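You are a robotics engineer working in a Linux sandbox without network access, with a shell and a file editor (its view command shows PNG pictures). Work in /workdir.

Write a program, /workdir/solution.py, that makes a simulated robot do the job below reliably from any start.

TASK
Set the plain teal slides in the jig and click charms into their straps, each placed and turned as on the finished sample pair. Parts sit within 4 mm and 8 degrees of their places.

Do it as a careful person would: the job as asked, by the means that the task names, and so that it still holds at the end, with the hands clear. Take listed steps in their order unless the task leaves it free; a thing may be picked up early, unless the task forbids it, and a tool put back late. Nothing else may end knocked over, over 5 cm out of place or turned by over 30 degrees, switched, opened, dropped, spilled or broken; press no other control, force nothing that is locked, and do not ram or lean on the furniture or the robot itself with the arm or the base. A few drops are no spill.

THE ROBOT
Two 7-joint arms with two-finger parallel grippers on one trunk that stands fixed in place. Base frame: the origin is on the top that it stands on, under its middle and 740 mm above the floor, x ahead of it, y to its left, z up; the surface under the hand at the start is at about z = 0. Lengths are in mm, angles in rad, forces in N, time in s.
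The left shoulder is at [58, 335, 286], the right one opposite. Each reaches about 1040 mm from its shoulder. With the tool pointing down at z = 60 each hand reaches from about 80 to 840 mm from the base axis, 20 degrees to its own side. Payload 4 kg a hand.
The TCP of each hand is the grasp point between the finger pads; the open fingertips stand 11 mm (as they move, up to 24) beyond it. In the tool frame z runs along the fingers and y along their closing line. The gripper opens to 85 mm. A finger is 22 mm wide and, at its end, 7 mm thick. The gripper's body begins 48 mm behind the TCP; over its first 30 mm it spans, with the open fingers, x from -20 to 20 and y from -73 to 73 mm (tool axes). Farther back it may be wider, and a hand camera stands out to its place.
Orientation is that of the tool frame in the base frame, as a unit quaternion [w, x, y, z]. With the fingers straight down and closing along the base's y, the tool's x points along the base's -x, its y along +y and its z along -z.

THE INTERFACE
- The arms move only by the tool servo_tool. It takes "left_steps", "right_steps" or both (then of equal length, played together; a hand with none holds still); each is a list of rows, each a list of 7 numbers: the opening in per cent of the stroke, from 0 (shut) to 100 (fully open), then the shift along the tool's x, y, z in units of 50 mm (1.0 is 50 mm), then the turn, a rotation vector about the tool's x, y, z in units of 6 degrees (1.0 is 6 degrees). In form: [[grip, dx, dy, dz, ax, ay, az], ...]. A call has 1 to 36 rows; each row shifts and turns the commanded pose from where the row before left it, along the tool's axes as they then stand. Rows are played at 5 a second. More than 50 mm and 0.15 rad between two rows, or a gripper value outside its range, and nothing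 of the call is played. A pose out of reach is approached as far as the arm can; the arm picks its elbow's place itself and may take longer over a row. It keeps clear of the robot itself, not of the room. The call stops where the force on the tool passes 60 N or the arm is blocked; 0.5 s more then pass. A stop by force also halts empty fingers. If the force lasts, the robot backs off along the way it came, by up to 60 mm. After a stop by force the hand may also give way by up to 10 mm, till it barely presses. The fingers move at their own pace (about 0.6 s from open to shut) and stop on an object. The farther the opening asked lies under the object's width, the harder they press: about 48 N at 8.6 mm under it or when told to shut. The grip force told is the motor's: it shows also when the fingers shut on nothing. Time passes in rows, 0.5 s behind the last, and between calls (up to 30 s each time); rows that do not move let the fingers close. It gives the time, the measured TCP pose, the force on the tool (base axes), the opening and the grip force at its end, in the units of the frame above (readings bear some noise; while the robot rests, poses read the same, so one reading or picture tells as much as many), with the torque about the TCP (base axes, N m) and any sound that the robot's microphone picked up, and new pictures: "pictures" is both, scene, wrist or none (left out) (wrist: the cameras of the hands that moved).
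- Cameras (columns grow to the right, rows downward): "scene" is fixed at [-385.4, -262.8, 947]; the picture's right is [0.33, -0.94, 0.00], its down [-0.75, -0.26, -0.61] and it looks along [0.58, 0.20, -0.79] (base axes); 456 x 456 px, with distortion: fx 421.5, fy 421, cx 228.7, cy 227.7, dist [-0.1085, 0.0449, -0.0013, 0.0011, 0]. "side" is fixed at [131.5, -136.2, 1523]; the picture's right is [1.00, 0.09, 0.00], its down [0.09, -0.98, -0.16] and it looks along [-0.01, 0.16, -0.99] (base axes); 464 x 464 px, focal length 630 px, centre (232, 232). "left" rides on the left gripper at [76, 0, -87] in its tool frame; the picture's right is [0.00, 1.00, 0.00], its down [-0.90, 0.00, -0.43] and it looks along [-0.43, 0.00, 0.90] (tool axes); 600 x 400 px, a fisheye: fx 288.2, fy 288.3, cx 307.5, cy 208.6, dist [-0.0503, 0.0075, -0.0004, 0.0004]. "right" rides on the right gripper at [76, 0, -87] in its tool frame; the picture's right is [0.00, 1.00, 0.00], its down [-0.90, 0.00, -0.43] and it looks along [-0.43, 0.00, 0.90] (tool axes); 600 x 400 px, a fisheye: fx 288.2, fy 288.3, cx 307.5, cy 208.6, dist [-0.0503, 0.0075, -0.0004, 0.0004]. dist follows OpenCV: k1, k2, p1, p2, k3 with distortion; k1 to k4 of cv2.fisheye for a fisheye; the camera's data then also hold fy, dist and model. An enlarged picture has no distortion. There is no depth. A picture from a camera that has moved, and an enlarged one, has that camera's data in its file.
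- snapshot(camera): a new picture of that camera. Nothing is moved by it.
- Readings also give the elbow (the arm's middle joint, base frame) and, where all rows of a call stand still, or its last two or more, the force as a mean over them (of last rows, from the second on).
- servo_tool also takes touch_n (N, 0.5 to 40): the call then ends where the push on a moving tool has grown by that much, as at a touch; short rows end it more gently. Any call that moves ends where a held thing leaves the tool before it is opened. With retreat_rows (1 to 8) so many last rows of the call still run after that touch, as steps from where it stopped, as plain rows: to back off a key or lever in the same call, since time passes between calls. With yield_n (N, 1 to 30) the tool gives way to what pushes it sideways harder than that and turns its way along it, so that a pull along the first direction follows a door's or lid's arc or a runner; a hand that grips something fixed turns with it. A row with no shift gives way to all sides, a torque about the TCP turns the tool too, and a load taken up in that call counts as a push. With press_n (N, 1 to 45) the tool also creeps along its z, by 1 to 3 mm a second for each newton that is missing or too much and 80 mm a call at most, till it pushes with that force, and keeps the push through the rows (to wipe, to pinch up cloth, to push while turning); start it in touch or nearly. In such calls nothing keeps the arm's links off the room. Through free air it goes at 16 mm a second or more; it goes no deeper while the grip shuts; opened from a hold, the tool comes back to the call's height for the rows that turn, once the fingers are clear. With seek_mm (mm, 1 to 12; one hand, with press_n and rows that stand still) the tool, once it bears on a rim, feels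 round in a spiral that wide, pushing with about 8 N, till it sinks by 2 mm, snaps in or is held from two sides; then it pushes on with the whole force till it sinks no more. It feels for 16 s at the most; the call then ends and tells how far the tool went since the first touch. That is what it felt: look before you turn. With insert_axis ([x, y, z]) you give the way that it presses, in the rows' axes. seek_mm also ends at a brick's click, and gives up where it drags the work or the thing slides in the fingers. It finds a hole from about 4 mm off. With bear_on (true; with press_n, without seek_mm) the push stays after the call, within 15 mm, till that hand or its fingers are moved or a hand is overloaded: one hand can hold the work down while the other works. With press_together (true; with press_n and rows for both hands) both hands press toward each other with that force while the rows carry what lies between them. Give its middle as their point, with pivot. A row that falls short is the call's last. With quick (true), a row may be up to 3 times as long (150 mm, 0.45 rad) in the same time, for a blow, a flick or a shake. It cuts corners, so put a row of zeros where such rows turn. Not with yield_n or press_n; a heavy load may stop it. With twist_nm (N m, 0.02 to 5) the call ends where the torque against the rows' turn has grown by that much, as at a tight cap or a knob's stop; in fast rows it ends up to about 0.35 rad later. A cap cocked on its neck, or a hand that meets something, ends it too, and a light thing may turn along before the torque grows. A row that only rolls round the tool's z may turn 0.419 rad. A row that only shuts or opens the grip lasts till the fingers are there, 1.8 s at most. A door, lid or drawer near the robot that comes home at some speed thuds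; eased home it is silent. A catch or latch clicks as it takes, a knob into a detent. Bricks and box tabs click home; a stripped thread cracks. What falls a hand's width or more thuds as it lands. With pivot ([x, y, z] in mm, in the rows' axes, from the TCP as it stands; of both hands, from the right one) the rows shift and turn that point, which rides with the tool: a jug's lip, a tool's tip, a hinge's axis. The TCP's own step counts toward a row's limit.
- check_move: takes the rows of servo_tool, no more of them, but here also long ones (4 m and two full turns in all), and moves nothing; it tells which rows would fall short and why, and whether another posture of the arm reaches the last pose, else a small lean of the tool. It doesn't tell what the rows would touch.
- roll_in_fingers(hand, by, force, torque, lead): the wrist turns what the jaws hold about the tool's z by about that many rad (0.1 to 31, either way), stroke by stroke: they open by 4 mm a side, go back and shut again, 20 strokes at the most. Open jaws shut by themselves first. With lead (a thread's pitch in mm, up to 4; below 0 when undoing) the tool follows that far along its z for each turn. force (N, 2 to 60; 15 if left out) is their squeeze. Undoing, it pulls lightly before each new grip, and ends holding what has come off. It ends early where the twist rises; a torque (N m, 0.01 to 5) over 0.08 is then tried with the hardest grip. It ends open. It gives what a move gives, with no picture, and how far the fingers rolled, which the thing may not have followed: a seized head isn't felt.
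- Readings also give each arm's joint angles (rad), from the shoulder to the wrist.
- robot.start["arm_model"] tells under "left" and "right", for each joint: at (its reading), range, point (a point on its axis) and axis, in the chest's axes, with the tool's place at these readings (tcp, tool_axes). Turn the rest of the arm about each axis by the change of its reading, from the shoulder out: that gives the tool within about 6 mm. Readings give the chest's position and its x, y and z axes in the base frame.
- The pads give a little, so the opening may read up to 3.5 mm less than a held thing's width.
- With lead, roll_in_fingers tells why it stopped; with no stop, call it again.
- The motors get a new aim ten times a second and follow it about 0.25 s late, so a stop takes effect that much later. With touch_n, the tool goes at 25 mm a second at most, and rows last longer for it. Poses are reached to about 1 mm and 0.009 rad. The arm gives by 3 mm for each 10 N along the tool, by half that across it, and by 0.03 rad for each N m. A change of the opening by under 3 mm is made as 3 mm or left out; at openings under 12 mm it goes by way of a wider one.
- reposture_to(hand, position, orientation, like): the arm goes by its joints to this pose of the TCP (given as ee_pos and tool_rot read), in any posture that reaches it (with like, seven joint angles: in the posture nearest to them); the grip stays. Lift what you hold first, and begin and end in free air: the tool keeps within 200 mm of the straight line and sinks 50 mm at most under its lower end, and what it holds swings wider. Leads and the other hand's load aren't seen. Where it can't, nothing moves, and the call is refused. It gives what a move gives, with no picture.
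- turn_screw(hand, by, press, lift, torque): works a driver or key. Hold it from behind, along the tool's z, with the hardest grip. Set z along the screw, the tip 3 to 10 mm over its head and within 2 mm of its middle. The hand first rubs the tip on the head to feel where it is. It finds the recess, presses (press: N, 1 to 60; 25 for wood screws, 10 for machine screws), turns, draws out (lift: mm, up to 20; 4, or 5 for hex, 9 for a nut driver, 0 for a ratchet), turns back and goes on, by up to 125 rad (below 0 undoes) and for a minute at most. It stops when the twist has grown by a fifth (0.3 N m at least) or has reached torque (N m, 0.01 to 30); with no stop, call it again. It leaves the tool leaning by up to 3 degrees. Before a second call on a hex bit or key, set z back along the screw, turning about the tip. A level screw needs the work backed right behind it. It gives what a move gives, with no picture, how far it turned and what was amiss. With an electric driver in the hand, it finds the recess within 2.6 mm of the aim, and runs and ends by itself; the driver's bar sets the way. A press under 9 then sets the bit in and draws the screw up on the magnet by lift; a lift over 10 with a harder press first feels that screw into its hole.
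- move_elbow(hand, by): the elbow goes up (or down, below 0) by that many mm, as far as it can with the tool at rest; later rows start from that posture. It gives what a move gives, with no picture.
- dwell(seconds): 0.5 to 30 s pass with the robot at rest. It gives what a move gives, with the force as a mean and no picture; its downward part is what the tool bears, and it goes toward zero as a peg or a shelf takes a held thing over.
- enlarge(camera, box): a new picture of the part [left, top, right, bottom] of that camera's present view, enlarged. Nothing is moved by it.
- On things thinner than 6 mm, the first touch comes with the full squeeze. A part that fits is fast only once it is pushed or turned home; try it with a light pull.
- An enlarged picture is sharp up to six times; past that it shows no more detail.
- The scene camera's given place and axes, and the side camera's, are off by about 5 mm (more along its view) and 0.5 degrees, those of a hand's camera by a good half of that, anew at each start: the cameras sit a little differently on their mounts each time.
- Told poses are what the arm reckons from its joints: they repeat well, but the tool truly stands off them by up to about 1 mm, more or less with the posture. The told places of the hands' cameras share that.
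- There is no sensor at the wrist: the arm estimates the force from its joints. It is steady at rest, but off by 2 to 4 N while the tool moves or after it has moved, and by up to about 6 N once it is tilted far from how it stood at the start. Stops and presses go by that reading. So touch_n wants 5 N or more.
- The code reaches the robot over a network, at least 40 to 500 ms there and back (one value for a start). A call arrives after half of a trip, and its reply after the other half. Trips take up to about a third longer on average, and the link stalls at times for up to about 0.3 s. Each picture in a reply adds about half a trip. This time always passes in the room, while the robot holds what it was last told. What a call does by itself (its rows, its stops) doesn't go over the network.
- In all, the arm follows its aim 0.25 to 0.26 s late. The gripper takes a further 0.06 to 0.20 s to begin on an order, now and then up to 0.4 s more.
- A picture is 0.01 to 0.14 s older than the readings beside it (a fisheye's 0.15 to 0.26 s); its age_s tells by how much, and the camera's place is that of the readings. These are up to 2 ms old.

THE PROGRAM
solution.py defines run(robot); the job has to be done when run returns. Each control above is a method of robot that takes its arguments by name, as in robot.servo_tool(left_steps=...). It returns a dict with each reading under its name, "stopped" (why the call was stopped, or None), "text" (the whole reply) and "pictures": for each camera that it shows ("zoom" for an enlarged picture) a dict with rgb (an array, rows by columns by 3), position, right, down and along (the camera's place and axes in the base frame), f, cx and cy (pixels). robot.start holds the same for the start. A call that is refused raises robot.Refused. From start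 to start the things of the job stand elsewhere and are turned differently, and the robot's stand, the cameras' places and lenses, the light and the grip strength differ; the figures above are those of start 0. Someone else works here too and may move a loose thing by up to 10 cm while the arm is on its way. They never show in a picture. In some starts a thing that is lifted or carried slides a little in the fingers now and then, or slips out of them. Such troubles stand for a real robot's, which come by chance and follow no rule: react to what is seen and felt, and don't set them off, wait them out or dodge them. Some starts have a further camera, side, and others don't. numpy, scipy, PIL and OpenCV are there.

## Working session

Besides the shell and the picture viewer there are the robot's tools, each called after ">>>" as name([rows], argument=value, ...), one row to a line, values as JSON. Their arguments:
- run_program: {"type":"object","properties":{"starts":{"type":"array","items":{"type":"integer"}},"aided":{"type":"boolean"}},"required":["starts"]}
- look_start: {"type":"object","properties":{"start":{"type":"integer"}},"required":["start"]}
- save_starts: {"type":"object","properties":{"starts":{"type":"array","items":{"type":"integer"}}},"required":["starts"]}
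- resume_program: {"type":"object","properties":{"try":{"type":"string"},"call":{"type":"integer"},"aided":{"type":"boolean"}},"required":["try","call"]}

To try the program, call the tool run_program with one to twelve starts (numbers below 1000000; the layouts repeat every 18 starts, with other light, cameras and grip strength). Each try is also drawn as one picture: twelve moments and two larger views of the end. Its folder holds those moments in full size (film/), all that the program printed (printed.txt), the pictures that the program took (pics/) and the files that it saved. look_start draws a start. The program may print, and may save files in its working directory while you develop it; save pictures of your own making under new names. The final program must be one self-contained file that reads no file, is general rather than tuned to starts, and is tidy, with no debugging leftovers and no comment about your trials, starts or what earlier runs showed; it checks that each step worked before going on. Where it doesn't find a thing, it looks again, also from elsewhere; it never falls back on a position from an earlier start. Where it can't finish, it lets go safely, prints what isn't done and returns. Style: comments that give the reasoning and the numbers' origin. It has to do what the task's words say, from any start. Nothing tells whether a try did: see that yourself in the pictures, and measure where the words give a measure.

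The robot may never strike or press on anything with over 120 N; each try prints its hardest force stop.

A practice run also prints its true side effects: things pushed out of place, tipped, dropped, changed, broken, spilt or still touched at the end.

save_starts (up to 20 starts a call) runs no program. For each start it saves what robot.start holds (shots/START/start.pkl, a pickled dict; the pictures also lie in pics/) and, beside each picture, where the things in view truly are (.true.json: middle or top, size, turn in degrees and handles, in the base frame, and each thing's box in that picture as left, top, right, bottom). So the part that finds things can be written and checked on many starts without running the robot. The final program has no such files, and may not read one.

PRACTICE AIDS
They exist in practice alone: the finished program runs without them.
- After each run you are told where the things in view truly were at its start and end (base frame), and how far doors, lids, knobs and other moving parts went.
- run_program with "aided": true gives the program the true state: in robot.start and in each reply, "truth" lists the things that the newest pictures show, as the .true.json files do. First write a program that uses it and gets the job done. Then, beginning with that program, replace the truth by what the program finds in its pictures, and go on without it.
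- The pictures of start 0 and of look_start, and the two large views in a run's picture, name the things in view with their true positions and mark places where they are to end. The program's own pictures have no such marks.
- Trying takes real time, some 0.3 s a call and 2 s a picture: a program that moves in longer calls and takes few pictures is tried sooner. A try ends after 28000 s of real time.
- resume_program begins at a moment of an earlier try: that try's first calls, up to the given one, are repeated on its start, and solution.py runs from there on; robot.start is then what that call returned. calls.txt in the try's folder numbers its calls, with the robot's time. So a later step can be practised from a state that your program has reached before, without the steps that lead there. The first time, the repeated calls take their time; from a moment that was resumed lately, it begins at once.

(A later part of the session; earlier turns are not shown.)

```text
 760  1285 charm flower [ 442. -160.   12.] 0.0
 763  1291 inspect right [400   0   0] 200
 769  1298 charm flower [ 538. -202.   12.] 0.0
 772  1305 inspect right [110   0   0] 200
 778  1312 charm flower [442. -48.  12.] 0.0
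 781  1318 inspect right [ 400 -300    0] 200
 784  1322 inspect right [ 110 -300    0] 200
 789  1334 inspect failed right [ 224. -660.   12.] 32 the right hand finds no place to look from
 795  1348 inspect failed left [ 224. -660.   12.] 32 the left hand finds no place to look from
Setback: no flower is to be seen.
 800  1355 inspect left [ 310.6 -108.9   37. ] 135
 800  1355 refit right slide [-0.4 -0.7 -0. ] [-0.   0.   0.1] 0.96 470 [0 0]
 800  1355 refit Jig [ 0.4  1.4 -0. ] [-0.  -0.  -0.2] 0.87 398 [0 0]
 800  1355 misfit right slide [ 1.1 -2.1  0. ] 0.65 abs [ 310.2 -109.6    9. ] [310.1 -54.5  -0. ]
 800  1355     truth plain teal right-foot slide [311.0, -109.0, 39.0] -89.0 0
 803  1357 inspect left [309.7  -0.3  37. ] 135
 803  1357 refit left slide [-0.6 -1.2 -0. ] [ 0.  -0.   0.1] 0.95 418 [0 0]
 803  1357 refit Jig [-0.5 -1.1 -0. ] [ 0. -0.  0.] 0.93 385 [0 0]
 803  1357 misfit left slide [0.5 1.2 0. ] -0.49 abs [309.1  -1.5   9. ] [309.6 -55.7  -0. ]
 803  1357     truth plain teal left-foot slide [310.0, -1.0, 39.0] -90.0 0
 809  1363 strap [93.3 88.9 89.9 90.2] fish charm heart charm star charm flower charm
 809  1363 check heart [[0.2 0.3]]
 809  1363 check flower [[0.3 0.1]]
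 809  1363 check star [[0.2 0.3]]
 809  1363 check fish [[0.1 2. ]]
Not done: the flower charm on the left slide is not clicked in.
 811  1370 real 2708 cpu 311

start 53: the program ran to its end; ended at 1910 s after 1035 calls; force stops 0; side effects: none; picture: runs/033_start53/film.png
truly, at the start (base frame, mm): plain teal left-foot slide middle [307.0, 412.0, 30.0], turned 163.0 degrees; plain teal right-foot slide middle [334.0, 201.0, 30.0], turned -74.0 degrees; star charm middle [463.0, -325.0, 9.0], turned 137.0 degrees; heart charm middle [299.0, -347.0, 8.0], turned -45.0 degrees; fish charm middle [341.0, -278.0, 7.0], turned -28.0 degrees; flower charm middle [138.0, -34.0, 9.0], turned 142.0 degrees; flower charm middle [442.0, -119.0, 7.0], turned 34.0 degrees; star charm middle [307.0, -138.0, 11.0], turned 81.0 degrees; heart charm middle [254.0, -268.0, 14.0], turned 101.0 degrees; fish charm middle [493.0, -189.0, 7.0], turned -160.0 degrees; finished left-foot sample middle [575.0, 48.0, 38.0], turned -90.0 degrees; cloud charm middle [415.0, -236.0, 15.0], turned -150.0 degrees; finished right-foot sample middle [575.0, -58.0, 38.0], turned -90.0 degrees; sample sign middle [584.0, -225.0, 46.0], turned -90.0 degrees; sandal strap middle [485.0, -570.0, 35.0], turned -95.0 degrees; leaf charm middle [365.0, -185.0, 15.0], turned -75.0 degrees
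truly, at the end (base frame, mm): plain teal left-foot slide middle [310.0, 47.0, 39.0], turned -90.0 degrees; plain teal right-foot slide middle [311.0, -57.0, 39.0], turned -90.0 degrees; star charm middle [386.0, -1.0, 22.0], turned 21.0 degrees; heart charm middle [325.0, -43.0, 70.0], turned -91.0 degrees; fish charm middle [292.0, -49.0, 34.0], turned -85.0 degrees; flower charm middle [361.0, -43.0, 70.0], turned 30.0 degrees; flower charm middle [324.0, 32.0, 70.0], turned 90.0 degrees; star charm middle [359.0, 61.0, 70.0], turned 126.0 degrees; heart charm middle [360.0, 32.0, 70.0], turned -90.0 degrees; fish charm middle [324.0, 62.0, 70.0], turned -90.0 degrees
 983  1837 inspect left [384.6   1.   20.6] 240
Setback: the fingers find no room round the star charm.
 986  1840 inspect left [384.6   1.   20.6] 240
Setback: the fingers find no room round the star charm.
 986  1840 ===== the fish charm on the right slide
 989  1843 inspect left [290.1 -49.8  36.6] 240
Setback: the fingers find no room round the fish charm.
 992  1846 inspect left [290.1 -49.8  36.6] 240
Setback: the fingers find no room round the fish charm.
 995  1849 inspect left [290.1 -49.8  36.6] 240
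Setback: the fingers find no room round the fish charm.
 998  1852 inspect left [290.1 -49.8  36.6] 240
Setback: the fingers find no room round the fish charm.
1001  1855 inspect left [290.1 -49.8  36.6] 240
Setback: the fingers find no room round the fish charm.
1004  1858 inspect left [290.1 -49.8  36.6] 240
Setback: the fingers find no room round the fish charm.
1007  1860 inspect left [310. -58.  37.] 135
1007  1860 refit right slide [ 0.2  0.4 -0. ] [-0.   0.  -0.2] 0.85 367 [0 0]
1007  1860 refit Jig [-2.4 -1.2 -0. ] [-0.  0. -0.] 0.94 360 [0 0]
1007  1860 misfit right slide [1.8 0.2 0. ] 0.01 abs [310.2 -57.7   9. ] [309.9  -4.9  -0. ]
1007  1860     truth plain teal right-foot slide [311.0, -57.0, 39.0] -90.0 0
1010  1864 inspect left [310.1  50.6  37. ] 135
1010  1864 refit left slide [-0.5 -1.5 -0. ] [ 0.  -0.  -0.7] 0.91 470 [0 0]
1010  1864 refit Jig [-1.1 -1.3 -0. ] [ 0. -0.  0.] 0.86 335 [0 0]
1010  1864 misfit left slide [1.5 2.1 0. ] -0.58 abs [309.6  49.    9. ] [308.9  -6.1  -0. ]
1010  1864     truth plain teal left-foot slide [311.0, 49.0, 39.0] -90.0 0
1010  1864 take left slide right -0.12 lean 0.0 width 70
1016  1876 refit left slide [ 1.3 -0.3 -0.1] [-1.1 -0.4  0.2] 0.92 448 [0 0]
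1020  1885 shut 1.23 67.2 37.7
1027  1895 inspect right [308.1  46.9  37. ] 135
1027  1895 refit left slide [2.4 0.3 0. ] [ 0.  -0.   0.7] 0.86 468 [0 0]
1027  1895 refit Jig [3.2 1.6 0. ] [ 0.  -0.   0.3] 0.88 384 [0 0]
1027  1895 misfit left slide [-0.5 -1.3 -0. ] 0.4 abs [310.5  47.2   9. ] [312.   -4.5  -0. ]
1027  1895     truth plain teal left-foot slide [310.0, 47.0, 39.0] -90.0 0
1033  1902 strap [84.8 76.4 95.7 97.7] flower charm fish charm heart charm star charm
1033  1902 check heart [[0.5 0.1]]
1033  1902 check flower [[1.1 1.1]]
1033  1902 check star [[0.5 0.4]]
1033  1902 check fish [[0.7 0.6]]
Not done: the star charm on the right slide is not clicked in; the fish charm on the right slide is not clicked in.
1035  1910 real 3389 cpu 357

start 54: the program ran to its end; ended at 2378 s after 1413 calls; force stops 0; side effects: none; picture: runs/033_start54/film.png
truly, at the start (base frame, mm): plain teal left-foot slide middle [387.0, 458.0, 30.0], turned 146.0 degrees; plain teal right-foot slide middle [234.0, 222.0, 30.0], turned -100.0 degrees; star charm middle [66.0, -211.0, 9.0], turned -134.0 degrees; heart charm middle [290.0, -289.0, 8.0], turned -41.0 degrees; fish charm middle [163.0, -286.0, 7.0], turned -37.0 degrees; flower charm middle [457.0, -95.0, 9.0], turned 46.0 degrees; flower charm middle [351.0, -90.0, 9.0], turned -42.0 degrees; star charm middle [247.0, -239.0, 9.0], turned -37.0 degrees; heart charm middle [155.0, -52.0, 11.0], turned -153.0 degrees; fish charm middle [190.0, -91.0, 7.0], turned -72.0 degrees; cloud charm middle [415.0, -186.0, 15.0], turned -150.0 degrees; sample sign middle [584.0, -175.0, 46.0], turned -90.0 degrees; leaf charm middle [365.0, -135.0, 15.0], turned -75.0 degrees; charm rack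 middle [315.0, -160.0, 7.0], turned -90.0 degrees; finished left-foot sample middle [575.0, 98.0, 38.0], turned -90.0 degrees; finished right-foot sample middle [575.0, -8.0, 38.0], turned -90.0 degrees
truly, at the end (base frame, mm): plain teal left-foot slide middle [310.0, 98.0, 39.0], turned -90.0 degrees; plain teal right-foot slide middle [310.0, -7.0, 39.0], turned -89.0 degrees; star charm middle [302.0, -1.0, 34.0], turned -78.0 degrees; heart charm middle [360.0, 83.0, 70.0], turned -89.0 degrees; fish charm middle [325.0, -22.0, 70.0], turned -90.0 degrees; flower charm middle [334.0, 45.0, 18.0], turned 96.0 degrees; flower charm middle [360.0, 8.0, 70.0], turned -88.0 degrees; star charm middle [361.0, 113.0, 70.0], turned -18.0 degrees; heart charm middle [324.0, 7.0, 70.0], turned -89.0 degrees; fish charm middle [324.0, 113.0, 70.0], turned -91.0 degrees
9.7  44.1  -0. ] 170
1262  2142     truth plain teal left-foot slide [310.0, 98.0, 39.0] -90.0 0
1262  2142     truth plain teal right-foot slide [310.0, -7.0, 39.0] -89.0 0
1262  2142     truth star charm [302.0, -1.0, 34.0] -78.0 44
1262  2142     truth flower charm [334.0, 45.0, 18.0] 96.0 0
1268  2148 charm star [304.5   6.3  75. ] 0.0
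1274  2156 charm star [302.3   5.4  70. ] 0.0
1277  2162 inspect left [400   0   0] 200
1283  2167 charm star [294.9  -1.3  35. ] 0.0
1286  2173 inspect left [110   0   0] 200
1292  2179 charm star [301.3  -6.8  45. ] 0.0
1298  2187 charm star [301.3  -5.3  50. ] 0.0
1301  2195 inspect left [400 300   0] 200
1307  2202 charm star [301.3  -5.3  50. ] 0.0
1310  2209 inspect left [110 300   0] 200
1316  2214 charm star [301.3  -5.3  50. ] 0.0
1321  2227 inspect right [ 400 -300    0] 200
1327  2234 charm star [301.3  -5.3  50. ] 0.0
1330  2244 inspect right [690   0   0] 200
1336  2250 charm star [301.3  -5.3  50. ] 0.0
1339  2259 inspect right [ 110 -300    0] 200
1345  2265 charm star [301.3  -5.3  50. ] 0.0
1350  2277 inspect left [690 300   0] 200
1356  2284 charm star [301.3  -5.3  50. ] 0.0
1361  2296 inspect right [ 690 -300    0] 200
1367  2303 charm star [301.2  -0.8  40. ] 0.0
1370  2311 inspect right [400   0   0] 200
1376  2316 charm star [301.3  -3.5  50. ] 0.0
1379  2323 inspect right [110   0   0] 200
1385  2329 charm star [302.5  -2.   35. ] 0.0
1390  2341 inspect left [400 300   0] 200
1396  2347 charm star [302.5  -2.   35. ] 0.0
1399  2354 inspect left [110 300   0] 200
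1405  2362 charm star [302.5  -2.   35. ] 0.0
Setback: no star is to be seen.
1408  2368 inspect left [310.4  -7.4  37. ] 135
1408  2368 refit right slide [ 0.2 -1.3 -0. ] [-0.  -0.  -0.2] 0.93 414 [0 0]
1408  2368 refit Jig [0.6 0.2 0. ] [-0.  0. -0.] 0.7 387 [ 1.4 -2.4]
1408  2368 misfit right slide [ 1.4 -0.   0. ] 1.31 abs [310.5  -8.7   9. ] [310.3  44.3  -0. ]
1408  2368     truth plain teal right-foot slide [310.0, -7.0, 39.0] -89.0 0
1411  2373 inspect left [308.3  96.7  37. ] 135
1411  2373 refit left slide [ 1.4  0.7 -0. ] [ 0. -0.  0.] 0.93 418 [0 0]
1411  2373 refit Jig [-0.2  0.1 -0. ] [ 0.  -0.  -0.1] 0.92 397 [0 0]
1411  2373 misfit left slide [0.6 0.  0. ] -0.34 abs [309.7  97.4   9. ] [310.1  44.3  -0. ]
1411  2373     truth plain teal left-foot slide [310.0, 98.0, 39.0] -90.0 0
Not done: the flower charm on the left slide is not clicked in; the star charm on the right slide is not clicked in.
1413  2378 real 4188 cpu 594

start 55: the program ran to its end; ended at 1553 s after 694 calls; force stops 0; side effects: none; picture: runs/033_start55/film.png
truly, at the start (base frame, mm): plain teal left-foot slide middle [450.0, 600.0, 30.0], turned -92.0 degrees; plain teal right-foot slide middle [312.0, 437.0, 30.0], turned 74.0 degrees; star charm middle [145.0, -2.0, 9.0], turned 122.0 degrees; heart charm middle [50.0, 192.0, 8.0], turned -43.0 degrees; fish charm middle [503.0, 38.0, 7.0], turned -136.0 degrees; flower charm middle [24.0, 83.0, 9.0], turned 157.0 degrees; flower charm middle [230.0, 115.0, 8.0], turned 127.0 degrees; star charm middle [375.0, -111.0, 9.0], turned 142.0 degrees; heart charm middle [157.0, 311.0, 8.0], turned 8.0 degrees; fish charm middle [334.0, -59.0, 7.0], turned -150.0 degrees; leaf charm middle [365.0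, 65.0, 15.0], turned -75.0 degrees; cloud charm middle [415.0, 14.0, 15.0], turned -150.0 degrees; charm rack middle [315.0, 40.0, 7.0], turned -90.0 degrees; sample sign middle [584.0, 25.0, 46.0], turned -90.0 degrees; finished left-foot sample middle [575.0, 298.0, 38.0], turned -90.0 degrees; finished right-foot sample middle [575.0, 192.0, 38.0], turned -90.0 degrees
truly, at the end (base frame, mm): plain teal left-foot slide middle [310.0, 298.0, 39.0], turned -90.0 degrees; plain teal right-foot slide middle [310.0, 192.0, 39.0], turned -90.0 degrees; star charm middle [359.0, 312.0, 70.0], turned 125.0 degrees; heart charm middle [324.0, 206.0, 70.0], turned -86.0 degrees; fish charm middle [295.0, 193.0, 35.0], turned -132.0 degrees; flower charm middle [360.0, 206.0, 70.0], turned -30.0 degrees; flower charm middle [324.0, 283.0, 70.0], turned -31.0 degrees; star charm middle [361.0, 176.0, 70.0], turned -162.0 degrees; heart charm middle [359.0, 283.0, 70.0], turned -90.0 degrees; fish charm middle [324.0, 177.0, 70.0], turned -91.0 degrees
ind no room round the fish charm.
 637  1443 inspect left [297.3 195.1  35.4] 240
Setback: the fingers find no room round the fish charm.
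 640  1448 inspect left [297.3 195.1  35.4] 240
Setback: the fingers find no room round the fish charm.
 640  1448 ===== the fish charm on the left slide
 643  1452 inspect left [297.3 195.1  35.4] 240
Setback: the fingers find no room round the fish charm.
 646  1456 inspect left [297.3 195.1  35.4] 240
Setback: the fingers find no room round the fish charm.
 649  1461 inspect left [297.3 195.1  35.4] 240
Setback: the fingers find no room round the fish charm.
 652  1465 inspect left [297.3 195.1  35.4] 240
Setback: the fingers find no room round the fish charm.
 655  1470 inspect left [297.3 195.1  35.4] 240
Setback: the fingers find no room round the fish charm.
 658  1474 inspect left [297.3 195.1  35.4] 240
Setback: the fingers find no room round the fish charm.
 662  1481 inspect left [311.5 193.9  37. ] 135
 662  1481 refit right slide [ 0.5 -0.5 -0. ] [ 0.  -0.  -0.2] 0.93 470 [0 0]
 662  1481 refit Jig [-0.4 -0.5 -0. ] [-0. -0. -0.] 0.94 343 [0 0]
 662  1481 misfit right slide [2.9 2.  0. ] -0.08 abs [312.  193.4   9. ] [309.9 244.4  -0. ]
 662  1481     truth plain teal right-foot slide [313.0, 194.0, 39.0] -90.0 0
 662  1481 take right slide right -0.08 lean 0.0 width 70
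 669  1497 refit right slide [ 3.6  0.4 -3. ] [ 0.  -0.7 -0. ] 0.86 382 [0 0]
 673  1507 shut 0.61 67.6 42.7
 680  1519 inspect right [309.1 191.4  37. ] 135
 680  1519 refit right slide [ 0.2 -0.5 -0. ] [ 0.   0.  -0.3] 0.9 470 [0 0]
 680  1519 refit Jig [ 0.3  0.6 -0. ] [-0.  -0.  -0.1] 0.71 394 [ 1.4 -2.4]
 680  1519 misfit right slide [-0.1 -1.1  0. ] -0.23 abs [309.3 190.9   9. ] [310.2 245.   -0. ]
 680  1519     truth plain teal right-foot slide [310.0, 192.0, 39.0] -90.0 0
 685  1532 inspect left [309.5 297.6  37. ] 135
 685  1532 refit left slide [-0.5  0.  -0. ] [-0.  -0.   0.1] 0.91 423 [0 0]
 685  1532 refit Jig [-0.1 -0.9  0. ] [0. 0. 0.] 0.91 340 [0 0]
 685  1532 misfit left slide [0.1 0.6 0. ] -0.36 abs [309.  297.7   9. ] [310.1 244.   -0. ]
 685  1532     truth plain teal left-foot slide [310.0, 298.0, 39.0] -90.0 0
 692  1544 strap [99.3 90.6 98.4 95.3] fish charm heart charm star charm flower charm
 692  1544 check heart [[0.3 4.3]]
 692  1544 check flower [[0.5 0.3]]
 692  1544 check star [[0.9 0.6]]
 692  1544 check fish [[0.8 0.5]]
Not done: the fish charm on the left slide is not clicked in.
 694  1553 real 2753 cpu 256

start 56: the program ran to its end; ended at 888 s after 528 calls; force stops 0; side effects: none; picture: runs/033_start56/film.png
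truly, at the start (base frame, mm): plain teal left-foot slide middle [217.0, 525.0, 30.0], turned -46.0 degrees; plain teal right-foot slide middle [259.0, 328.0, 30.0], turned -107.0 degrees; star charm middle [151.0, 130.0, 9.0], turned 128.0 degrees; heart charm middle [269.0, 15.0, 9.0], turned -1.0 degrees; fish charm middle [378.0, 7.0, 11.0], turned -12.0 degrees; flower charm middle [429.0, 8.0, 9.0], turned 124.0 degrees; flower charm middle [84.0, -42.0, 9.0], turned -9.0 degrees; star charm middle [339.0, -211.0, 9.0], turned -50.0 degrees; heart charm middle [189.0, -139.0, 11.0], turned 3.0 degrees; fish charm middle [359.0, -149.0, 7.0], turned 145.0 degrees; leaf charm middle [365.0, -35.0, 15.0], turned -75.0 degrees; cloud charm middle [415.0, -86.0, 15.0], turned -150.0 degrees; charm rack middle [315.0, -60.0, 7.0], turned -90.0 degrees; finished right-foot sample middle [575.0, 92.0, 38.0], turned -90.0 degrees; sample sign middle [584.0, -75.0, 46.0], turned -90.0 degrees; finished left-foot sample middle [575.0, 198.0, 38.0], turned -90.0 degrees
truly, at the end (base frame, mm): plain teal left-foot slide middle [310.0, 200.0, 39.0], turned -90.0 degrees; plain teal right-foot slide middle [310.0, 92.0, 39.0], turned -90.0 degrees; star charm middle [360.0, 214.0, 70.0], turned 125.0 degrees; heart charm middle [360.0, 185.0, 70.0], turned -90.0 degrees; fish charm middle [324.0, 215.0, 70.0], turned -91.0 degrees; flower charm middle [214.0, 144.0, 17.0], turned 161.0 degrees; flower charm middle [324.0, 185.0, 70.0], turned 30.0 degrees; star charm middle [286.0, 145.0, 21.0], turned 99.0 degrees; heart charm middle [324.0, 107.0, 70.0], turned -90.0 degrees; fish charm middle [325.0, 77.0, 70.0], turned -90.0 degrees
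] [-2.6 -4.1 20.4] 1
 475   824 ===== the flower charm on the right slide
 480   831 inspect right [274.3 144.7  17.6] 240
Setback: the fingers find no room round the flower charm.
 483   834 inspect right [274.3 144.7  17.6] 240
Setback: the fingers find no room round the flower charm.
 486   838 inspect right [274.3 144.7  17.6] 240
Setback: the fingers find no room round the flower charm.
 489   842 inspect right [274.3 144.7  17.6] 240
Setback: the fingers find no room round the flower charm.
 492   845 inspect right [274.3 144.7  17.6] 240
Setback: the fingers find no room round the flower charm.
 495   849 inspect right [274.3 144.7  17.6] 240
Setback: the fingers find no room round the flower charm.
 495   849 ===== the star charm on the right slide
 498   852 inspect right [284.8 145.5  18.3] 240
Setback: the fingers find no room round the star charm.
 501   855 inspect right [284.8 145.5  18.3] 240
Setback: the fingers find no room round the star charm.
 504   858 inspect right [284.8 145.5  18.3] 240
Setback: the fingers find no room round the star charm.
 507   861 inspect right [284.8 145.5  18.3] 240
Setback: the fingers find no room round the star charm.
 510   864 inspect right [284.8 145.5  18.3] 240
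Setback: the fingers find no room round the star charm.
 513   867 inspect right [284.8 145.5  18.3] 240
Setback: the fingers find no room round the star charm.
 517   872 inspect right [309.6  90.6  37. ] 135
 517   872 refit right slide [ 1.4  0.9 -0. ] [-0.  -0.   0.4] 0.9 362 [0 0]
 517   872 refit Jig [ 1.1  1.9 -0. ] [-0.  -0.  -0.1] 0.9 368 [0 0]
 517   872 misfit right slide [ 1.2 -0.2  0. ] 0.33 abs [311.   91.5   9. ] [311.3 144.7  -0. ]
 517   872     truth plain teal right-foot slide [310.0, 92.0, 39.0] -90.0 0
 520   875 inspect right [308.8 198.4  37. ] 135
 520   875 refit left slide [ 1.4  0.9 -0. ] [-0.   0.  -0.1] 0.89 469 [0 0]
 520   875 refit Jig [-0.4 -0.7 -0. ] [-0. -0. -0.] 0.86 352 [0 0]
 520   875 misfit left slide [-0.   2.3  0. ] -0.35 abs [310.2 199.3   9. ] [311. 144.  -0.]
 520   875     truth plain teal left-foot slide [310.0, 200.0, 39.0] -90.0 0
 526   880 strap [83.5 87.  92.2 88.9] flower charm fish charm heart charm star charm
 526   880 check heart [[0.7 0.4]]
 526   880 check flower [[0.7 0.2]]
 526   880 check star [[0.3 0.1]]
 526   880 check fish [[0.2 0.9]]
Not done: the flower charm on the right slide is not clicked in; the star charm on the right slide is not clicked in.
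 528   888 real 1802 cpu 215

start 57: the program ran to its end; ended at 1283 s after 714 calls; force stops 0; side effects: none; picture: runs/033_start57/film.png
truly, at the start (base frame, mm): plain teal left-foot slide middle [345.0, 476.0, 30.0], turned -168.0 degrees; plain teal right-foot slide middle [325.0, 211.0, 30.0], turned 82.0 degrees; star charm middle [139.0, -255.0, 9.0], turned 39.0 degrees; heart charm middle [141.0, 4.0, 8.0], turned -39.0 degrees; fish charm middle [268.0, -88.0, 7.0], turned 31.0 degrees; flower charm middle [462.0, -244.0, 9.0], turned 136.0 degrees; flower charm middle [243.0, -253.0, 9.0], turned -118.0 degrees; star charm middle [412.0, -92.0, 10.0], turned -1.0 degrees; heart charm middle [475.0, -121.0, 11.0], turned 50.0 degrees; fish charm middle [87.0, -207.0, 7.0], turned 126.0 degrees; sample sign middle [584.0, -175.0, 46.0], turned -90.0 degrees; cloud charm middle [415.0, -186.0, 15.0], turned -150.0 degrees; leaf charm middle [365.0, -135.0, 15.0], turned -75.0 degrees; charm rack middle [315.0, -160.0, 7.0], turned -90.0 degrees; finished left-foot sample middle [575.0, 98.0, 38.0], turned -90.0 degrees; finished right-foot sample middle [575.0, -8.0, 38.0], turned -90.0 degrees
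truly, at the end (base frame, mm): plain teal left-foot slide middle [311.0, 98.0, 39.0], turned -90.0 degrees; plain teal right-foot slide middle [310.0, -9.0, 39.0], turned -89.0 degrees; star charm middle [361.0, 112.0, 70.0], turned 127.0 degrees; heart charm middle [360.0, 83.0, 70.0], turned -89.0 degrees; fish charm middle [324.0, -23.0, 70.0], turned -90.0 degrees; flower charm middle [360.0, 7.0, 70.0], turned -88.0 degrees; flower charm middle [325.0, 83.0, 70.0], turned 150.0 degrees; star charm middle [361.0, -23.0, 70.0], turned -89.0 degrees; heart charm middle [323.0, 6.0, 70.0], turned -89.0 degrees; fish charm middle [325.0, 113.0, 70.0], turned -91.0 degrees
 70.0] -91.0 0
Setback: the fish charm is not where it was.
 629  1135 inspect left [501.5 270.2   0. ] 170
 629  1135     truth fish charm [538.0, 344.0, 7.0] 76.0 90
 635  1140 charm fish [540. 342.  10.] 0.88 [537.4 345.5   7.2] [ 1.  -0.2 -0. ]
 635  1140 plan: handover to right slide
 635  1140 take fish charm left 0.69 lean 0.0 width 6.0
 640  1156 refit fish charm [-0.2 -0.2 -0.1] [0.3 0.5 0. ] 0.89 177 [0 0]
 643  1162 shut 1.01 6.1 45.3
 647  1169 take fish charm right 1.8 lean 45.0 width 14.2
 652  1179 refit fish charm [-1.  -0.8  0.1] [-0.5  0.7 -1.1] 0.99 157 [0 0]
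 655  1184 shut 0.43 14.0 46.7
 665  1207 refit fish charm [ 0.5  0.  -0. ] [ 0.5  0.  -2.9] 0.86 101 [-2.8  0. ]
 666  1207 refit right slide [0.5 2.4 0. ] [-0.   0.   0.1] 1.0 26 [0 0]
 668  1212 insert short 0.83 [-0.8 -1.1  4. ] [0. 0. 0.]
 671  1215 refit fish charm [ 0.4 -0.5 -0.1] [-0.1 -0.  -0.8] 0.95 149 [0 0]
 671  1215 offset 1.3 0.8
 677  1224 press 20 [ 0.2  0.9 -1.2] [-4.2 -4.7 19.3] 0
 678  1226   > servo_tool None ['heard: snap']
 678  1226 press 28 [-0.2  0.9 -2.1] [-6.  -6.7 27.8] 1
 683  1233 inspect right [308.2  -7.5  37. ] 135
 683  1233 refit right slide [-1.5 -1.6 -0. ] [ 0.  -0.  -0.1] 0.93 469 [0 0]
 683  1233 refit Jig [-1.4 -1.7 -0. ] [ 0.   0.  -0.3] 0.94 365 [0 0]
 683  1233 misfit right slide [-0.2 -0.8  0. ] 0.56 abs [306.7  -9.2   9. ] [308.   44.6  -0. ]
 683  1233     truth plain teal right-foot slide [310.0, -9.0, 39.0] -89.0 0
 686  1237 inspect right [309.2  96.1  37. ] 135
 686  1237 refit left slide [-0.8  1.  -0. ] [ 0.  -0.  -0.3] 0.89 469 [0 0]
 686  1237 refit Jig [ 0.3 -0.8 -0. ] [ 0. -0. -0.] 0.81 390 [0 0]
 686  1237 misfit left slide [0.5 0.4 0. ] -0.27 abs [308.4  97.2   9. ] [308.4  43.8  -0. ]
 686  1237     truth plain teal left-foot slide [311.0, 98.0, 39.0] -90.0 0
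 692  1242 strap [68.1 67.  62.4 72.7] flower charm fish charm heart charm star charm
 698  1251 strap [75.1 68.2 76.  67.8] flower charm fish charm heart charm star charm
 706  1266 strap [78.5 74.8 84.6 74.5] flower charm fish charm heart charm star charm
 706  1266 check heart [[1.9 0.5]]
 706  1266 check flower [[1.7 0.6]]
 706  1266 check star [[1.5 0.6]]
 706  1266 check fish [[1.4 0.5]]
 712  1275 strap [87.6 90.9 96.8 75.7] fish charm heart charm star charm flower charm
 712  1275 check heart [[2.7 0.1]]
 712  1275 check flower [[3.1 0.9]]
 712  1275 check star [[2.9 0.2]]
 712  1275 check fish [[2.5 0.5]]
Both slides are finished.
 714  1283 real 2543 cpu 244

start 58: the program ran to its end; ended at 1605 s after 859 calls; force stops 0; side effects: none; picture: runs/033_start58/film.png
truly, at the start (base frame, mm): plain teal left-foot slide middle [461.0, 411.0, 30.0], turned -121.0 degrees; plain teal right-foot slide middle [342.0, 249.0, 30.0], turned -87.0 degrees; star charm middle [37.0, -163.0, 9.0], turned -153.0 degrees; heart charm middle [479.0, -201.0, 8.0], turned 158.0 degrees; fish charm middle [444.0, -31.0, 7.0], turned 164.0 degrees; flower charm middle [333.0, -301.0, 9.0], turned -40.0 degrees; flower charm middle [512.0, -118.0, 9.0], turned -178.0 degrees; star charm middle [462.0, -112.0, 9.0], turned 152.0 degrees; heart charm middle [183.0, 204.0, 11.0], turned 80.0 degrees; fish charm middle [395.0, -290.0, 7.0], turned 178.0 degrees; leaf charm middle [365.0, -135.0, 15.0], turned -75.0 degrees; cloud charm middle [415.0, -186.0, 15.0], turned -150.0 degrees; finished right-foot sample middle [575.0, -8.0, 38.0], turned -90.0 degrees; sample sign middle [584.0, -175.0, 46.0], turned -90.0 degrees; charm rack middle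 [315.0, -160.0, 7.0], turned -90.0 degrees; finished left-foot sample middle [575.0, 98.0, 38.0], turned -90.0 degrees
truly, at the end (base frame, mm): plain teal left-foot slide middle [311.0, 99.0, 39.0], turned -90.0 degrees; plain teal right-foot slide middle [310.0, -8.0, 39.0], turned -90.0 degrees; star charm middle [360.0, -24.0, 70.0], turned -160.0 degrees; heart charm middle [361.0, 84.0, 70.0], turned -88.0 degrees; fish charm middle [324.0, -23.0, 70.0], turned -89.0 degrees; flower charm middle [360.0, 7.0, 70.0], turned -29.0 degrees; flower charm middle [325.0, 84.0, 70.0], turned 150.0 degrees; star charm middle [360.0, 114.0, 70.0], turned 55.0 degrees; heart charm middle [323.0, 7.0, 70.0], turned -89.0 degrees; fish charm middle [311.0, 93.0, 34.0], turned -103.0 degrees
n teal left-foot slide [311.0, 99.0, 39.0] -90.0 0
 763  1444     truth plain teal right-foot slide [311.0, -9.0, 39.0] -91.0 0
 763  1444     truth fish charm [311.0, 93.0, 34.0] -103.0 91
 766  1447 inspect left [400   0   0] 200
 769  1451 inspect left [110   0   0] 200
 772  1456 inspect left [400 300   0] 200
 775  1460 inspect left [110 300   0] 200
 781  1470 inspect right [ 400 -300    0] 200
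 784  1474 inspect right [690   0   0] 200
 787  1480 inspect right [ 110 -300    0] 200
 792  1487 inspect left [690 300   0] 200
 797  1494 inspect right [ 690 -300    0] 200
 800  1499 inspect right [400   0   0] 200
 803  1502 inspect right [110   0   0] 200
 809  1509 charm fish [300.7  97.5  60. ] 0.0
 814  1525 inspect left [400 300   0] 200
 820  1532 charm fish [300.7  97.5  60. ] 0.0
 824  1544 inspect left [110 300   0] 200
 830  1551 charm fish [300.7  97.5  60. ] 0.0
Setback: no fish is to be seen.
 833  1560 inspect left [309.6  -8.8  37. ] 135
 833  1560 refit right slide [ 0.6 -0.7 -0. ] [-0.   0.  -1.1] 0.93 470 [0 0]
 833  1560 refit Jig [-0.2  0.4 -0. ] [-0.   0.  -0.1] 0.94 384 [0 0]
 833  1560 misfit right slide [ 1.8 -1.4  0. ] -0.46 abs [310.2  -9.6   9. ] [309.2  44.9  -0. ]
 833  1560     truth plain teal right-foot slide [311.0, -9.0, 39.0] -91.0 0
 833  1560 take right slide left -0.06 lean 0.0 width 70
 837  1566 refit right slide [ 2.4  0.1 -1.3] [-0.  -0.2 -0.2] 0.9 383 [0 0]
 841  1576 shut 0.88 67.1 43.0
 848  1586 inspect left [308.4  -8.1  37. ] 135
 848  1586 refit right slide [-0.1 -0.3 -0. ] [0.  0.  0.2] 0.97 470 [0 0]
 848  1586 refit Jig [ 0.1 -0.  -0. ] [ 0.  0. -0.] 0.85 388 [0 0]
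 848  1586 misfit right slide [-0.1 -0.2  0. ] 0.24 abs [308.3  -8.4   9. ] [309.2  44.8  -0. ]
 848  1586     truth plain teal right-foot slide [310.0, -8.0, 39.0] -90.0 0
 851  1589 inspect left [309.8  99.2  37. ] 135
 851  1589 refit left slide [-0.3 -0.7 -0. ] [-0. -0. -0.] 0.87 423 [0 0]
 851  1589 refit Jig [-0.2 -0.7 -0. ] [ 0.  -0.   0.1] 0.8 386 [ 1.4 -2.4]
 851  1589 misfit left slide [1.5 1.3 0. ] 0.31 abs [309.4  98.4   9. ] [309.1  44.1  -0. ]
 851  1589     truth plain teal left-foot slide [311.0, 99.0, 39.0] -90.0 0
 857  1598 strap [94.6 97.1 98.8 93.7] fish charm heart charm star charm flower charm
 857  1598 check heart [[0.7 0.3]]
 857  1598 check flower [[0.9 0.2]]
 857  1598 check star [[0.8 1.6]]
 857  1598 check fish [[0.7 0.4]]
Not done: the fish charm on the left slide is not clicked in.
 859  1605 real 3036 cpu 384

start 61: the program ran to its end; ended at 1557 s after 907 calls; force stops 1, the hardest at 60 N; side effects: none; picture: runs/033_start61/film.png
truly, at the start (base frame, mm): plain teal left-foot slide middle [189.0, 668.0, 30.0], turned -38.0 degrees; plain teal right-foot slide middle [249.0, 434.0, 30.0], turned -104.0 degrees; star charm middle [130.0, 237.0, 9.0], turned 58.0 degrees; heart charm middle [88.0, 188.0, 8.0], turned -161.0 degrees; fish charm middle [20.0, 162.0, 7.0], turned -16.0 degrees; flower charm middle [121.0, 13.0, 9.0], turned 63.0 degrees; flower charm middle [147.0, 220.0, 9.0], turned 57.0 degrees; star charm middle [359.0, -112.0, 9.0], turned 50.0 degrees; heart charm middle [445.0, 126.0, 7.0], turned 68.0 degrees; fish charm middle [348.0, -66.0, 7.0], turned -109.0 degrees; cloud charm middle [415.0, 14.0, 15.0], turned -150.0 degrees; leaf charm middle [365.0, 65.0, 15.0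], turned -75.0 degrees; charm rack middle [315.0, 40.0, 7.0], turned -90.0 degrees; sample sign middle [584.0, 25.0, 46.0], turned -90.0 degrees; left-foot massage sole middle [315.0, -245.0, 15.0], turned -92.0 degrees; finished right-foot sample middle [575.0, 192.0, 38.0], turned -90.0 degrees
truly, at the end (base frame, mm): plain teal left-foot slide middle [310.0, 297.0, 39.0], turned -91.0 degrees; plain teal right-foot slide middle [309.0, 192.0, 39.0], turned -90.0 degrees; star charm middle [282.0, 246.0, 18.0], turned -13.0 degrees; heart charm middle [323.0, 206.0, 70.0], turned -88.0 degrees; fish charm middle [325.0, 312.0, 70.0], turned -91.0 degrees; flower charm middle [363.0, 172.0, 35.0], turned -155.0 degrees; flower charm middle [359.0, 206.0, 70.0], turned 88.0 degrees; star charm middle [359.0, 177.0, 70.0], turned 52.0 degrees; heart charm middle [360.0, 282.0, 70.0], turned -91.0 degrees; fish charm middle [323.0, 177.0, 70.0], turned -92.0 degrees
 left [110   0   0] 200
 850  1468 charm flower [196. 106.  12.] 0.0
Setback: no flower is to be seen.
 850  1468 ===== the star charm on the left slide
 853  1476 inspect left [281.7 247.4  19.4] 240
Setback: the fingers find no room round the star charm.
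 856  1482 inspect left [281.7 247.4  19.4] 240
Setback: the fingers find no room round the star charm.
 859  1485 inspect left [281.7 247.4  19.4] 240
Setback: the fingers find no room round the star charm.
 862  1488 inspect left [281.7 247.4  19.4] 240
Setback: the fingers find no room round the star charm.
 865  1491 inspect left [281.7 247.4  19.4] 240
Setback: the fingers find no room round the star charm.
 868  1495 inspect left [281.7 247.4  19.4] 240
Setback: the fingers find no room round the star charm.
 871  1497 inspect left [312.4 192.4  37. ] 135
 871  1497 refit right slide [-0.9  2.2 -0. ] [ 0. -0.  1.] 0.91 470 [0 0]
 871  1497 refit Jig [-0.5  1.8 -0. ] [-0.  -0.  -0.1] 0.94 351 [0 0]
 871  1497 misfit right slide [3.3 0.9 0. ] 0.77 abs [311.5 194.6   9. ] [309.2 246.6  -0. ]
 871  1497     truth plain teal right-foot slide [313.0, 193.0, 39.0] -89.0 0
 871  1497 take right slide right -0.11 lean 0.0 width 70
 877  1509 refit right slide [ 0.5 -1.4 -0.5] [ 0.7  0.1 -0. ] 0.93 456 [0 0]
 881  1517 shut 1.08 66.8 39.9
 888  1526 inspect right [308.2 193.6  37. ] 135
 888  1526 refit right slide [-0.1 -2.8 -0. ] [ 0.   0.  -0.1] 0.9 469 [0 0]
 888  1526 refit Jig [ 0.6 -1.7 -0. ] [-0.  0.  0.] 0.88 380 [0 0]
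 888  1526 misfit right slide [-0.8 -1.2  0. ] -0.09 abs [308.1 190.8   9. ] [309.8 245.   -0. ]
 888  1526     truth plain teal right-foot slide [309.0, 192.0, 39.0] -90.0 0
 893  1536 inspect left [308.8 297.7  37. ] 135
 893  1536 refit left slide [-0.5  1.1 -0. ] [-0.  -0.   0.1] 0.92 362 [0 0]
 893  1536 refit Jig [-1.4  1.5 -0. ] [ 0.  -0.   0.2] 0.91 379 [0 0]
 893  1536 misfit left slide [ 1.2 -0.7  0. ] -0.52 abs [308.3 298.8   9. ] [308.5 246.5  -0. ]
 893  1536     truth plain teal left-foot slide [310.0, 297.0, 39.0] -91.0 0
 899  1542 strap [68.5 60.5 72.9 66.9] fish charm heart charm star charm flower charm
 905  1550 strap [95.9 97.4 98.6 95.2] fish charm heart charm star charm flower charm
 905  1550 check heart [[1.8 2.1]]
 905  1550 check flower [[2.3 1.7]]
 905  1550 check star [[2.5 1.2]]
 905  1550 check fish [[2.4 1.4]]
Not done: the flower charm on the left slide is not clicked in; the star charm on the left slide is not clicked in.
 907  1557 real 3087 cpu 372

start 63: the program ran to its end; ended at 1627 s after 888 calls; force stops 0; side effects: none; picture: runs/033_start63/film.png
truly, at the start (base frame, mm): plain teal left-foot slide middle [273.0, 442.0, 30.0], turned -65.0 degrees; plain teal right-foot slide middle [271.0, 238.0, 30.0], turned 83.0 degrees; star charm middle [118.0, 15.0, 9.0], turned 137.0 degrees; heart charm middle [362.0, -85.0, 6.0], turned -71.0 degrees; fish charm middle [107.0, -223.0, 7.0], turned -178.0 degrees; flower charm middle [348.0, -275.0, 9.0], turned -176.0 degrees; flower charm middle [242.0, -299.0, 9.0], turned 18.0 degrees; star charm middle [498.0, -120.0, 9.0], turned 107.0 degrees; heart charm middle [216.0, -90.0, 8.0], turned 159.0 degrees; fish charm middle [150.0, -114.0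, 7.0], turned 176.0 degrees; sample sign middle [584.0, -175.0, 46.0], turned -90.0 degrees; cloud charm middle [415.0, -186.0, 15.0], turned -150.0 degrees; leaf charm middle [365.0, -135.0, 15.0], turned -75.0 degrees; finished left-foot sample middle [575.0, 98.0, 38.0], turned -90.0 degrees; charm rack middle [315.0, -160.0, 7.0], turned -90.0 degrees; finished right-foot sample middle [575.0, -8.0, 38.0], turned -90.0 degrees
truly, at the end (base frame, mm): plain teal left-foot slide middle [311.0, 97.0, 39.0], turned -91.0 degrees; plain teal right-foot slide middle [310.0, -8.0, 39.0], turned -90.0 degrees; star charm middle [361.0, 112.0, 70.0], turned 54.0 degrees; heart charm middle [361.0, 82.0, 70.0], turned -91.0 degrees; fish charm middle [326.0, 112.0, 70.0], turned -89.0 degrees; flower charm middle [360.0, 6.0, 70.0], turned 150.0 degrees; flower charm middle [325.0, 83.0, 70.0], turned 29.0 degrees; star charm middle [361.0, -23.0, 70.0], turned -90.0 degrees; heart charm middle [323.0, 7.0, 70.0], turned -89.0 degrees; fish charm middle [362.0, 72.0, 34.0], turned 2.0 degrees
 be seen.
 809  1503 ===== the fish charm on the right slide
 812  1513 inspect left [310.   44.7  -0. ] 170
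 812  1513     truth plain teal left-foot slide [311.0, 97.0, 39.0] -91.0 0
 812  1513     truth plain teal right-foot slide [311.0, -6.0, 39.0] -90.0 0
 812  1513     truth fish charm [362.0, 72.0, 34.0] 2.0 180
 815  1517 inspect left [400   0   0] 200
 818  1521 inspect left [110   0   0] 200
 821  1526 inspect left [400 300   0] 200
 824  1530 inspect left [110 300   0] 200
 829  1540 inspect right [ 400 -300    0] 200
 832  1544 inspect right [690   0   0] 200
 835  1548 inspect right [ 110 -300    0] 200
 840  1555 inspect left [690 300   0] 200
 845  1562 inspect right [ 690 -300    0] 200
 848  1566 inspect right [400   0   0] 200
 851  1570 inspect right [110   0   0] 200
 856  1579 inspect left [400 300   0] 200
 859  1582 inspect left [110 300   0] 200
Setback: no fish is to be seen.
 862  1586 inspect left [308.9  -4.7  37. ] 135
 862  1586 refit right slide [ 1.  -0.4 -0. ] [ 0.   0.  -0.3] 0.8 423 [ 1.4 -2.4]
 862  1586 refit Jig [-0.2  1.  -0. ] [-0.  0. -0.] 0.9 391 [0 0]
 862  1586 misfit right slide [1.3 2.2 0. ] -0.48 abs [310.   -5.1   9. ] [309.8  45.7  -0. ]
 862  1586     truth plain teal right-foot slide [311.0, -6.0, 39.0] -90.0 0
 862  1586 take right slide left -0.07 lean 0.0 width 70
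 866  1592 refit right slide [ 0.4  0.9 -0.4] [ 1.2 -0.2  0.2] 0.87 414 [0 0]
 870  1602 shut 0.15 67.2 43.6
 877  1610 inspect left [308.6  -7.3  37. ] 135
 877  1610 refit right slide [-0.1 -0.3 -0. ] [-0.  -0.  -0.2] 0.82 422 [0 0]
 877  1610 refit Jig [ 0.3  0.  -0. ] [-0. -0.  0.] 0.86 392 [0 0]
 877  1610 misfit right slide [-0.4 -0.3  0. ] -0.25 abs [308.5  -7.6   9. ] [310.1  45.7  -0. ]
 877  1610     truth plain teal right-foot slide [310.0, -8.0, 39.0] -90.0 0
 880  1614 inspect left [309.9  98.5  37. ] 135
 880  1614 refit left slide [ 0.2 -0.7  0. ] [-0.   0.  -0.7] 0.88 470 [0 0]
 880  1614 refit Jig [-0.4 -0.6 -0. ] [-0.   0.  -0.1] 0.84 382 [0 0]
 880  1614 misfit left slide [ 1.  -0.4  0. ] -0.73 abs [310.   97.8   9. ] [309.7  45.2  -0. ]
 880  1614     truth plain teal left-foot slide [311.0, 97.0, 39.0] -91.0 0
 886  1620 strap [94.7 91.2 98.9 98.8] flower charm fish charm heart charm star charm
 886  1620 check heart [[1.  0.2]]
 886  1620 check flower [[1.  0.1]]
 886  1620 check star [[0.6 0.3]]
 886  1620 check fish [[0.4 1.7]]
Not done: the fish charm on the right slide is not clicked in.
 888  1627 real 3159 cpu 348

start 64: the program ran to its end; ended at 1291 s after 651 calls; force stops 0; side effects: none; picture: runs/033_start64/film.png
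truly, at the start (base frame, mm): plain teal left-foot slide middle [421.0, 312.0, 30.0], turned 8.0 degrees; plain teal right-foot slide middle [223.0, 161.0, 30.0], turned 128.0 degrees; star charm middle [81.0, -26.0, 9.0], turned 60.0 degrees; heart charm middle [504.0, -246.0, 8.0], turned -82.0 degrees; fish charm middle [175.0, -168.0, 7.0], turned 104.0 degrees; flower charm middle [142.0, -218.0, 9.0], turned -23.0 degrees; flower charm middle [67.0, -124.0, 9.0], turned -87.0 degrees; star charm middle [346.0, -191.0, 11.0], turned -27.0 degrees; heart charm middle [413.0, -355.0, 11.0], turned 10.0 degrees; fish charm middle [119.0, -275.0, 7.0], turned 160.0 degrees; finished left-foot sample middle [575.0, -2.0, 38.0], turned -90.0 degrees; cloud charm middle [415.0, -286.0, 15.0], turned -150.0 degrees; finished right-foot sample middle [575.0, -108.0, 38.0], turned -90.0 degrees; leaf charm middle [365.0, -235.0, 15.0], turned -75.0 degrees; charm rack middle [315.0, -260.0, 7.0], turned -90.0 degrees; sample sign middle [584.0, -275.0, 46.0], turned -90.0 degrees
truly, at the end (base frame, mm): plain teal left-foot slide middle [310.0, -4.0, 39.0], turned -91.0 degrees; plain teal right-foot slide middle [310.0, -106.0, 39.0], turned -90.0 degrees; star charm middle [361.0, -122.0, 70.0], turned -160.0 degrees; heart charm middle [360.0, -19.0, 70.0], turned -91.0 degrees; fish charm middle [325.0, -121.0, 70.0], turned -89.0 degrees; flower charm middle [325.0, -19.0, 70.0], turned -91.0 degrees; flower charm middle [361.0, -92.0, 70.0], turned -89.0 degrees; star charm middle [361.0, 11.0, 70.0], turned -19.0 degrees; heart charm middle [324.0, -92.0, 70.0], turned -87.0 degrees; fish charm middle [325.0, 11.0, 70.0], turned -91.0 degrees
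5  0.9 -0.3] [-1.1  0.4  0.2] 0.87 97 [0 0]
 585  1169 shut 0.55 6.1 35.4
 588  1179 take fish charm left 1.72 lean 45.0 width 14.2
 592  1187 refit fish charm [-1.   1.  -0.6] [-0.3 -1.  -0.3] 0.97 150 [0 0]
 595  1193 shut 0.69 13.7 37.2
 602  1207 refit fish charm [-0.2 -1.3  0.3] [-1.1 -1.  -2.1] 0.95 110 [0 0]
 603  1207 refit left slide [-0.5 -2.8  0. ] [ 0.  -0.  -0.1] 1.0 21 [0 0]
 605  1212 insert short 2.15 [-0.9  1.6  5.7] [0. 0. 0.]
 608  1216 refit fish charm [ 0.9  0.2 -0. ] [ 0.3 -0.1 -0.4] 0.99 151 [0 0]
 608  1216 offset 1.5 0.5
 613  1225 press 20 [ 0.7  0.1 -1. ] [-3.7  4.  21.3] 0
 614  1227   > servo_tool None ['heard: snap']
 614  1227 press 28 [ 0.4  0.4 -2.2] [-4.8  5.2 27.8] 1
 619  1236 inspect left [ 308.7 -109.6   37. ] 135
 619  1236 refit right slide [-0.2  0.5 -0. ] [-0.  -0.  -1.6] 0.84 468 [0 0]
 619  1236 refit Jig [-0.5  0.6 -0. ] [-0.  -0.   0.1] 0.9 342 [0 0]
 619  1236 misfit right slide [-0.9 -1.2  0. ] -1.04 abs [ 308.4 -109.1    9. ] [310.1 -54.9  -0. ]
 619  1236     truth plain teal right-foot slide [310.0, -109.0, 39.0] -91.0 0
 619  1236 take right slide left -0.05 lean 0.0 width 70
 623  1241 refit right slide [ 0.2  0.9 -0.5] [ 1.  -0.2 -0.1] 0.92 460 [0 0]
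 627  1251 shut 0.42 66.8 36.8
 634  1260 inspect left [ 309.3 -107.9   37. ] 135
 634  1260 refit right slide [-0.3  1.5 -0. ] [ 0.  -0.  -0.3] 0.84 468 [0 0]
 634  1260 refit Jig [-0.   0.2 -0. ] [-0.  -0.  -0.1] 0.89 359 [0 0]
 634  1260 misfit right slide [-0.2  1.3  0. ] -0.2 abs [ 309.  -106.4    9. ] [310.  -54.7  -0. ]
 634  1260     truth plain teal right-foot slide [310.0, -106.0, 39.0] -90.0 0
 637  1264 inspect left [308.9  -5.1  37. ] 135
 637  1264 refit left slide [ 0.   1.1 -0. ] [ 0.  -0.  -0.5] 0.85 468 [0 0]
 637  1264 refit Jig [-0.  -0.9 -0. ] [ 0.   0.  -0.1] 0.85 364 [0 0]
 637  1264 misfit left slide [-0.3 -1.4  0. ] -0.72 abs [309.  -4.   9.] [310.  -55.6  -0. ]
 637  1264     truth plain teal left-foot slide [310.0, -4.0, 39.0] -91.0 0
 643  1271 strap [98.1 95.5 99.3 99.7] flower charm fish charm heart charm star charm
 643  1271 check heart [[0.4 0.2]]
 643  1271 check flower [[0.4 0.5]]
 643  1271 check star [[0.4 0.1]]
 643  1271 check fish [[0.5 0. ]]
 649  1283 strap [97.5 96.3 97.9 97.3] fish charm heart charm star charm flower charm
 649  1283 check heart [[0.7 3.1]]
 649  1283 check flower [[0.5 0.8]]
 649  1283 check star [[0.7 1.6]]
 649  1283 check fish [[0.7 1. ]]
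Both slides are finished.
 651  1291 real 2503 cpu 206
```

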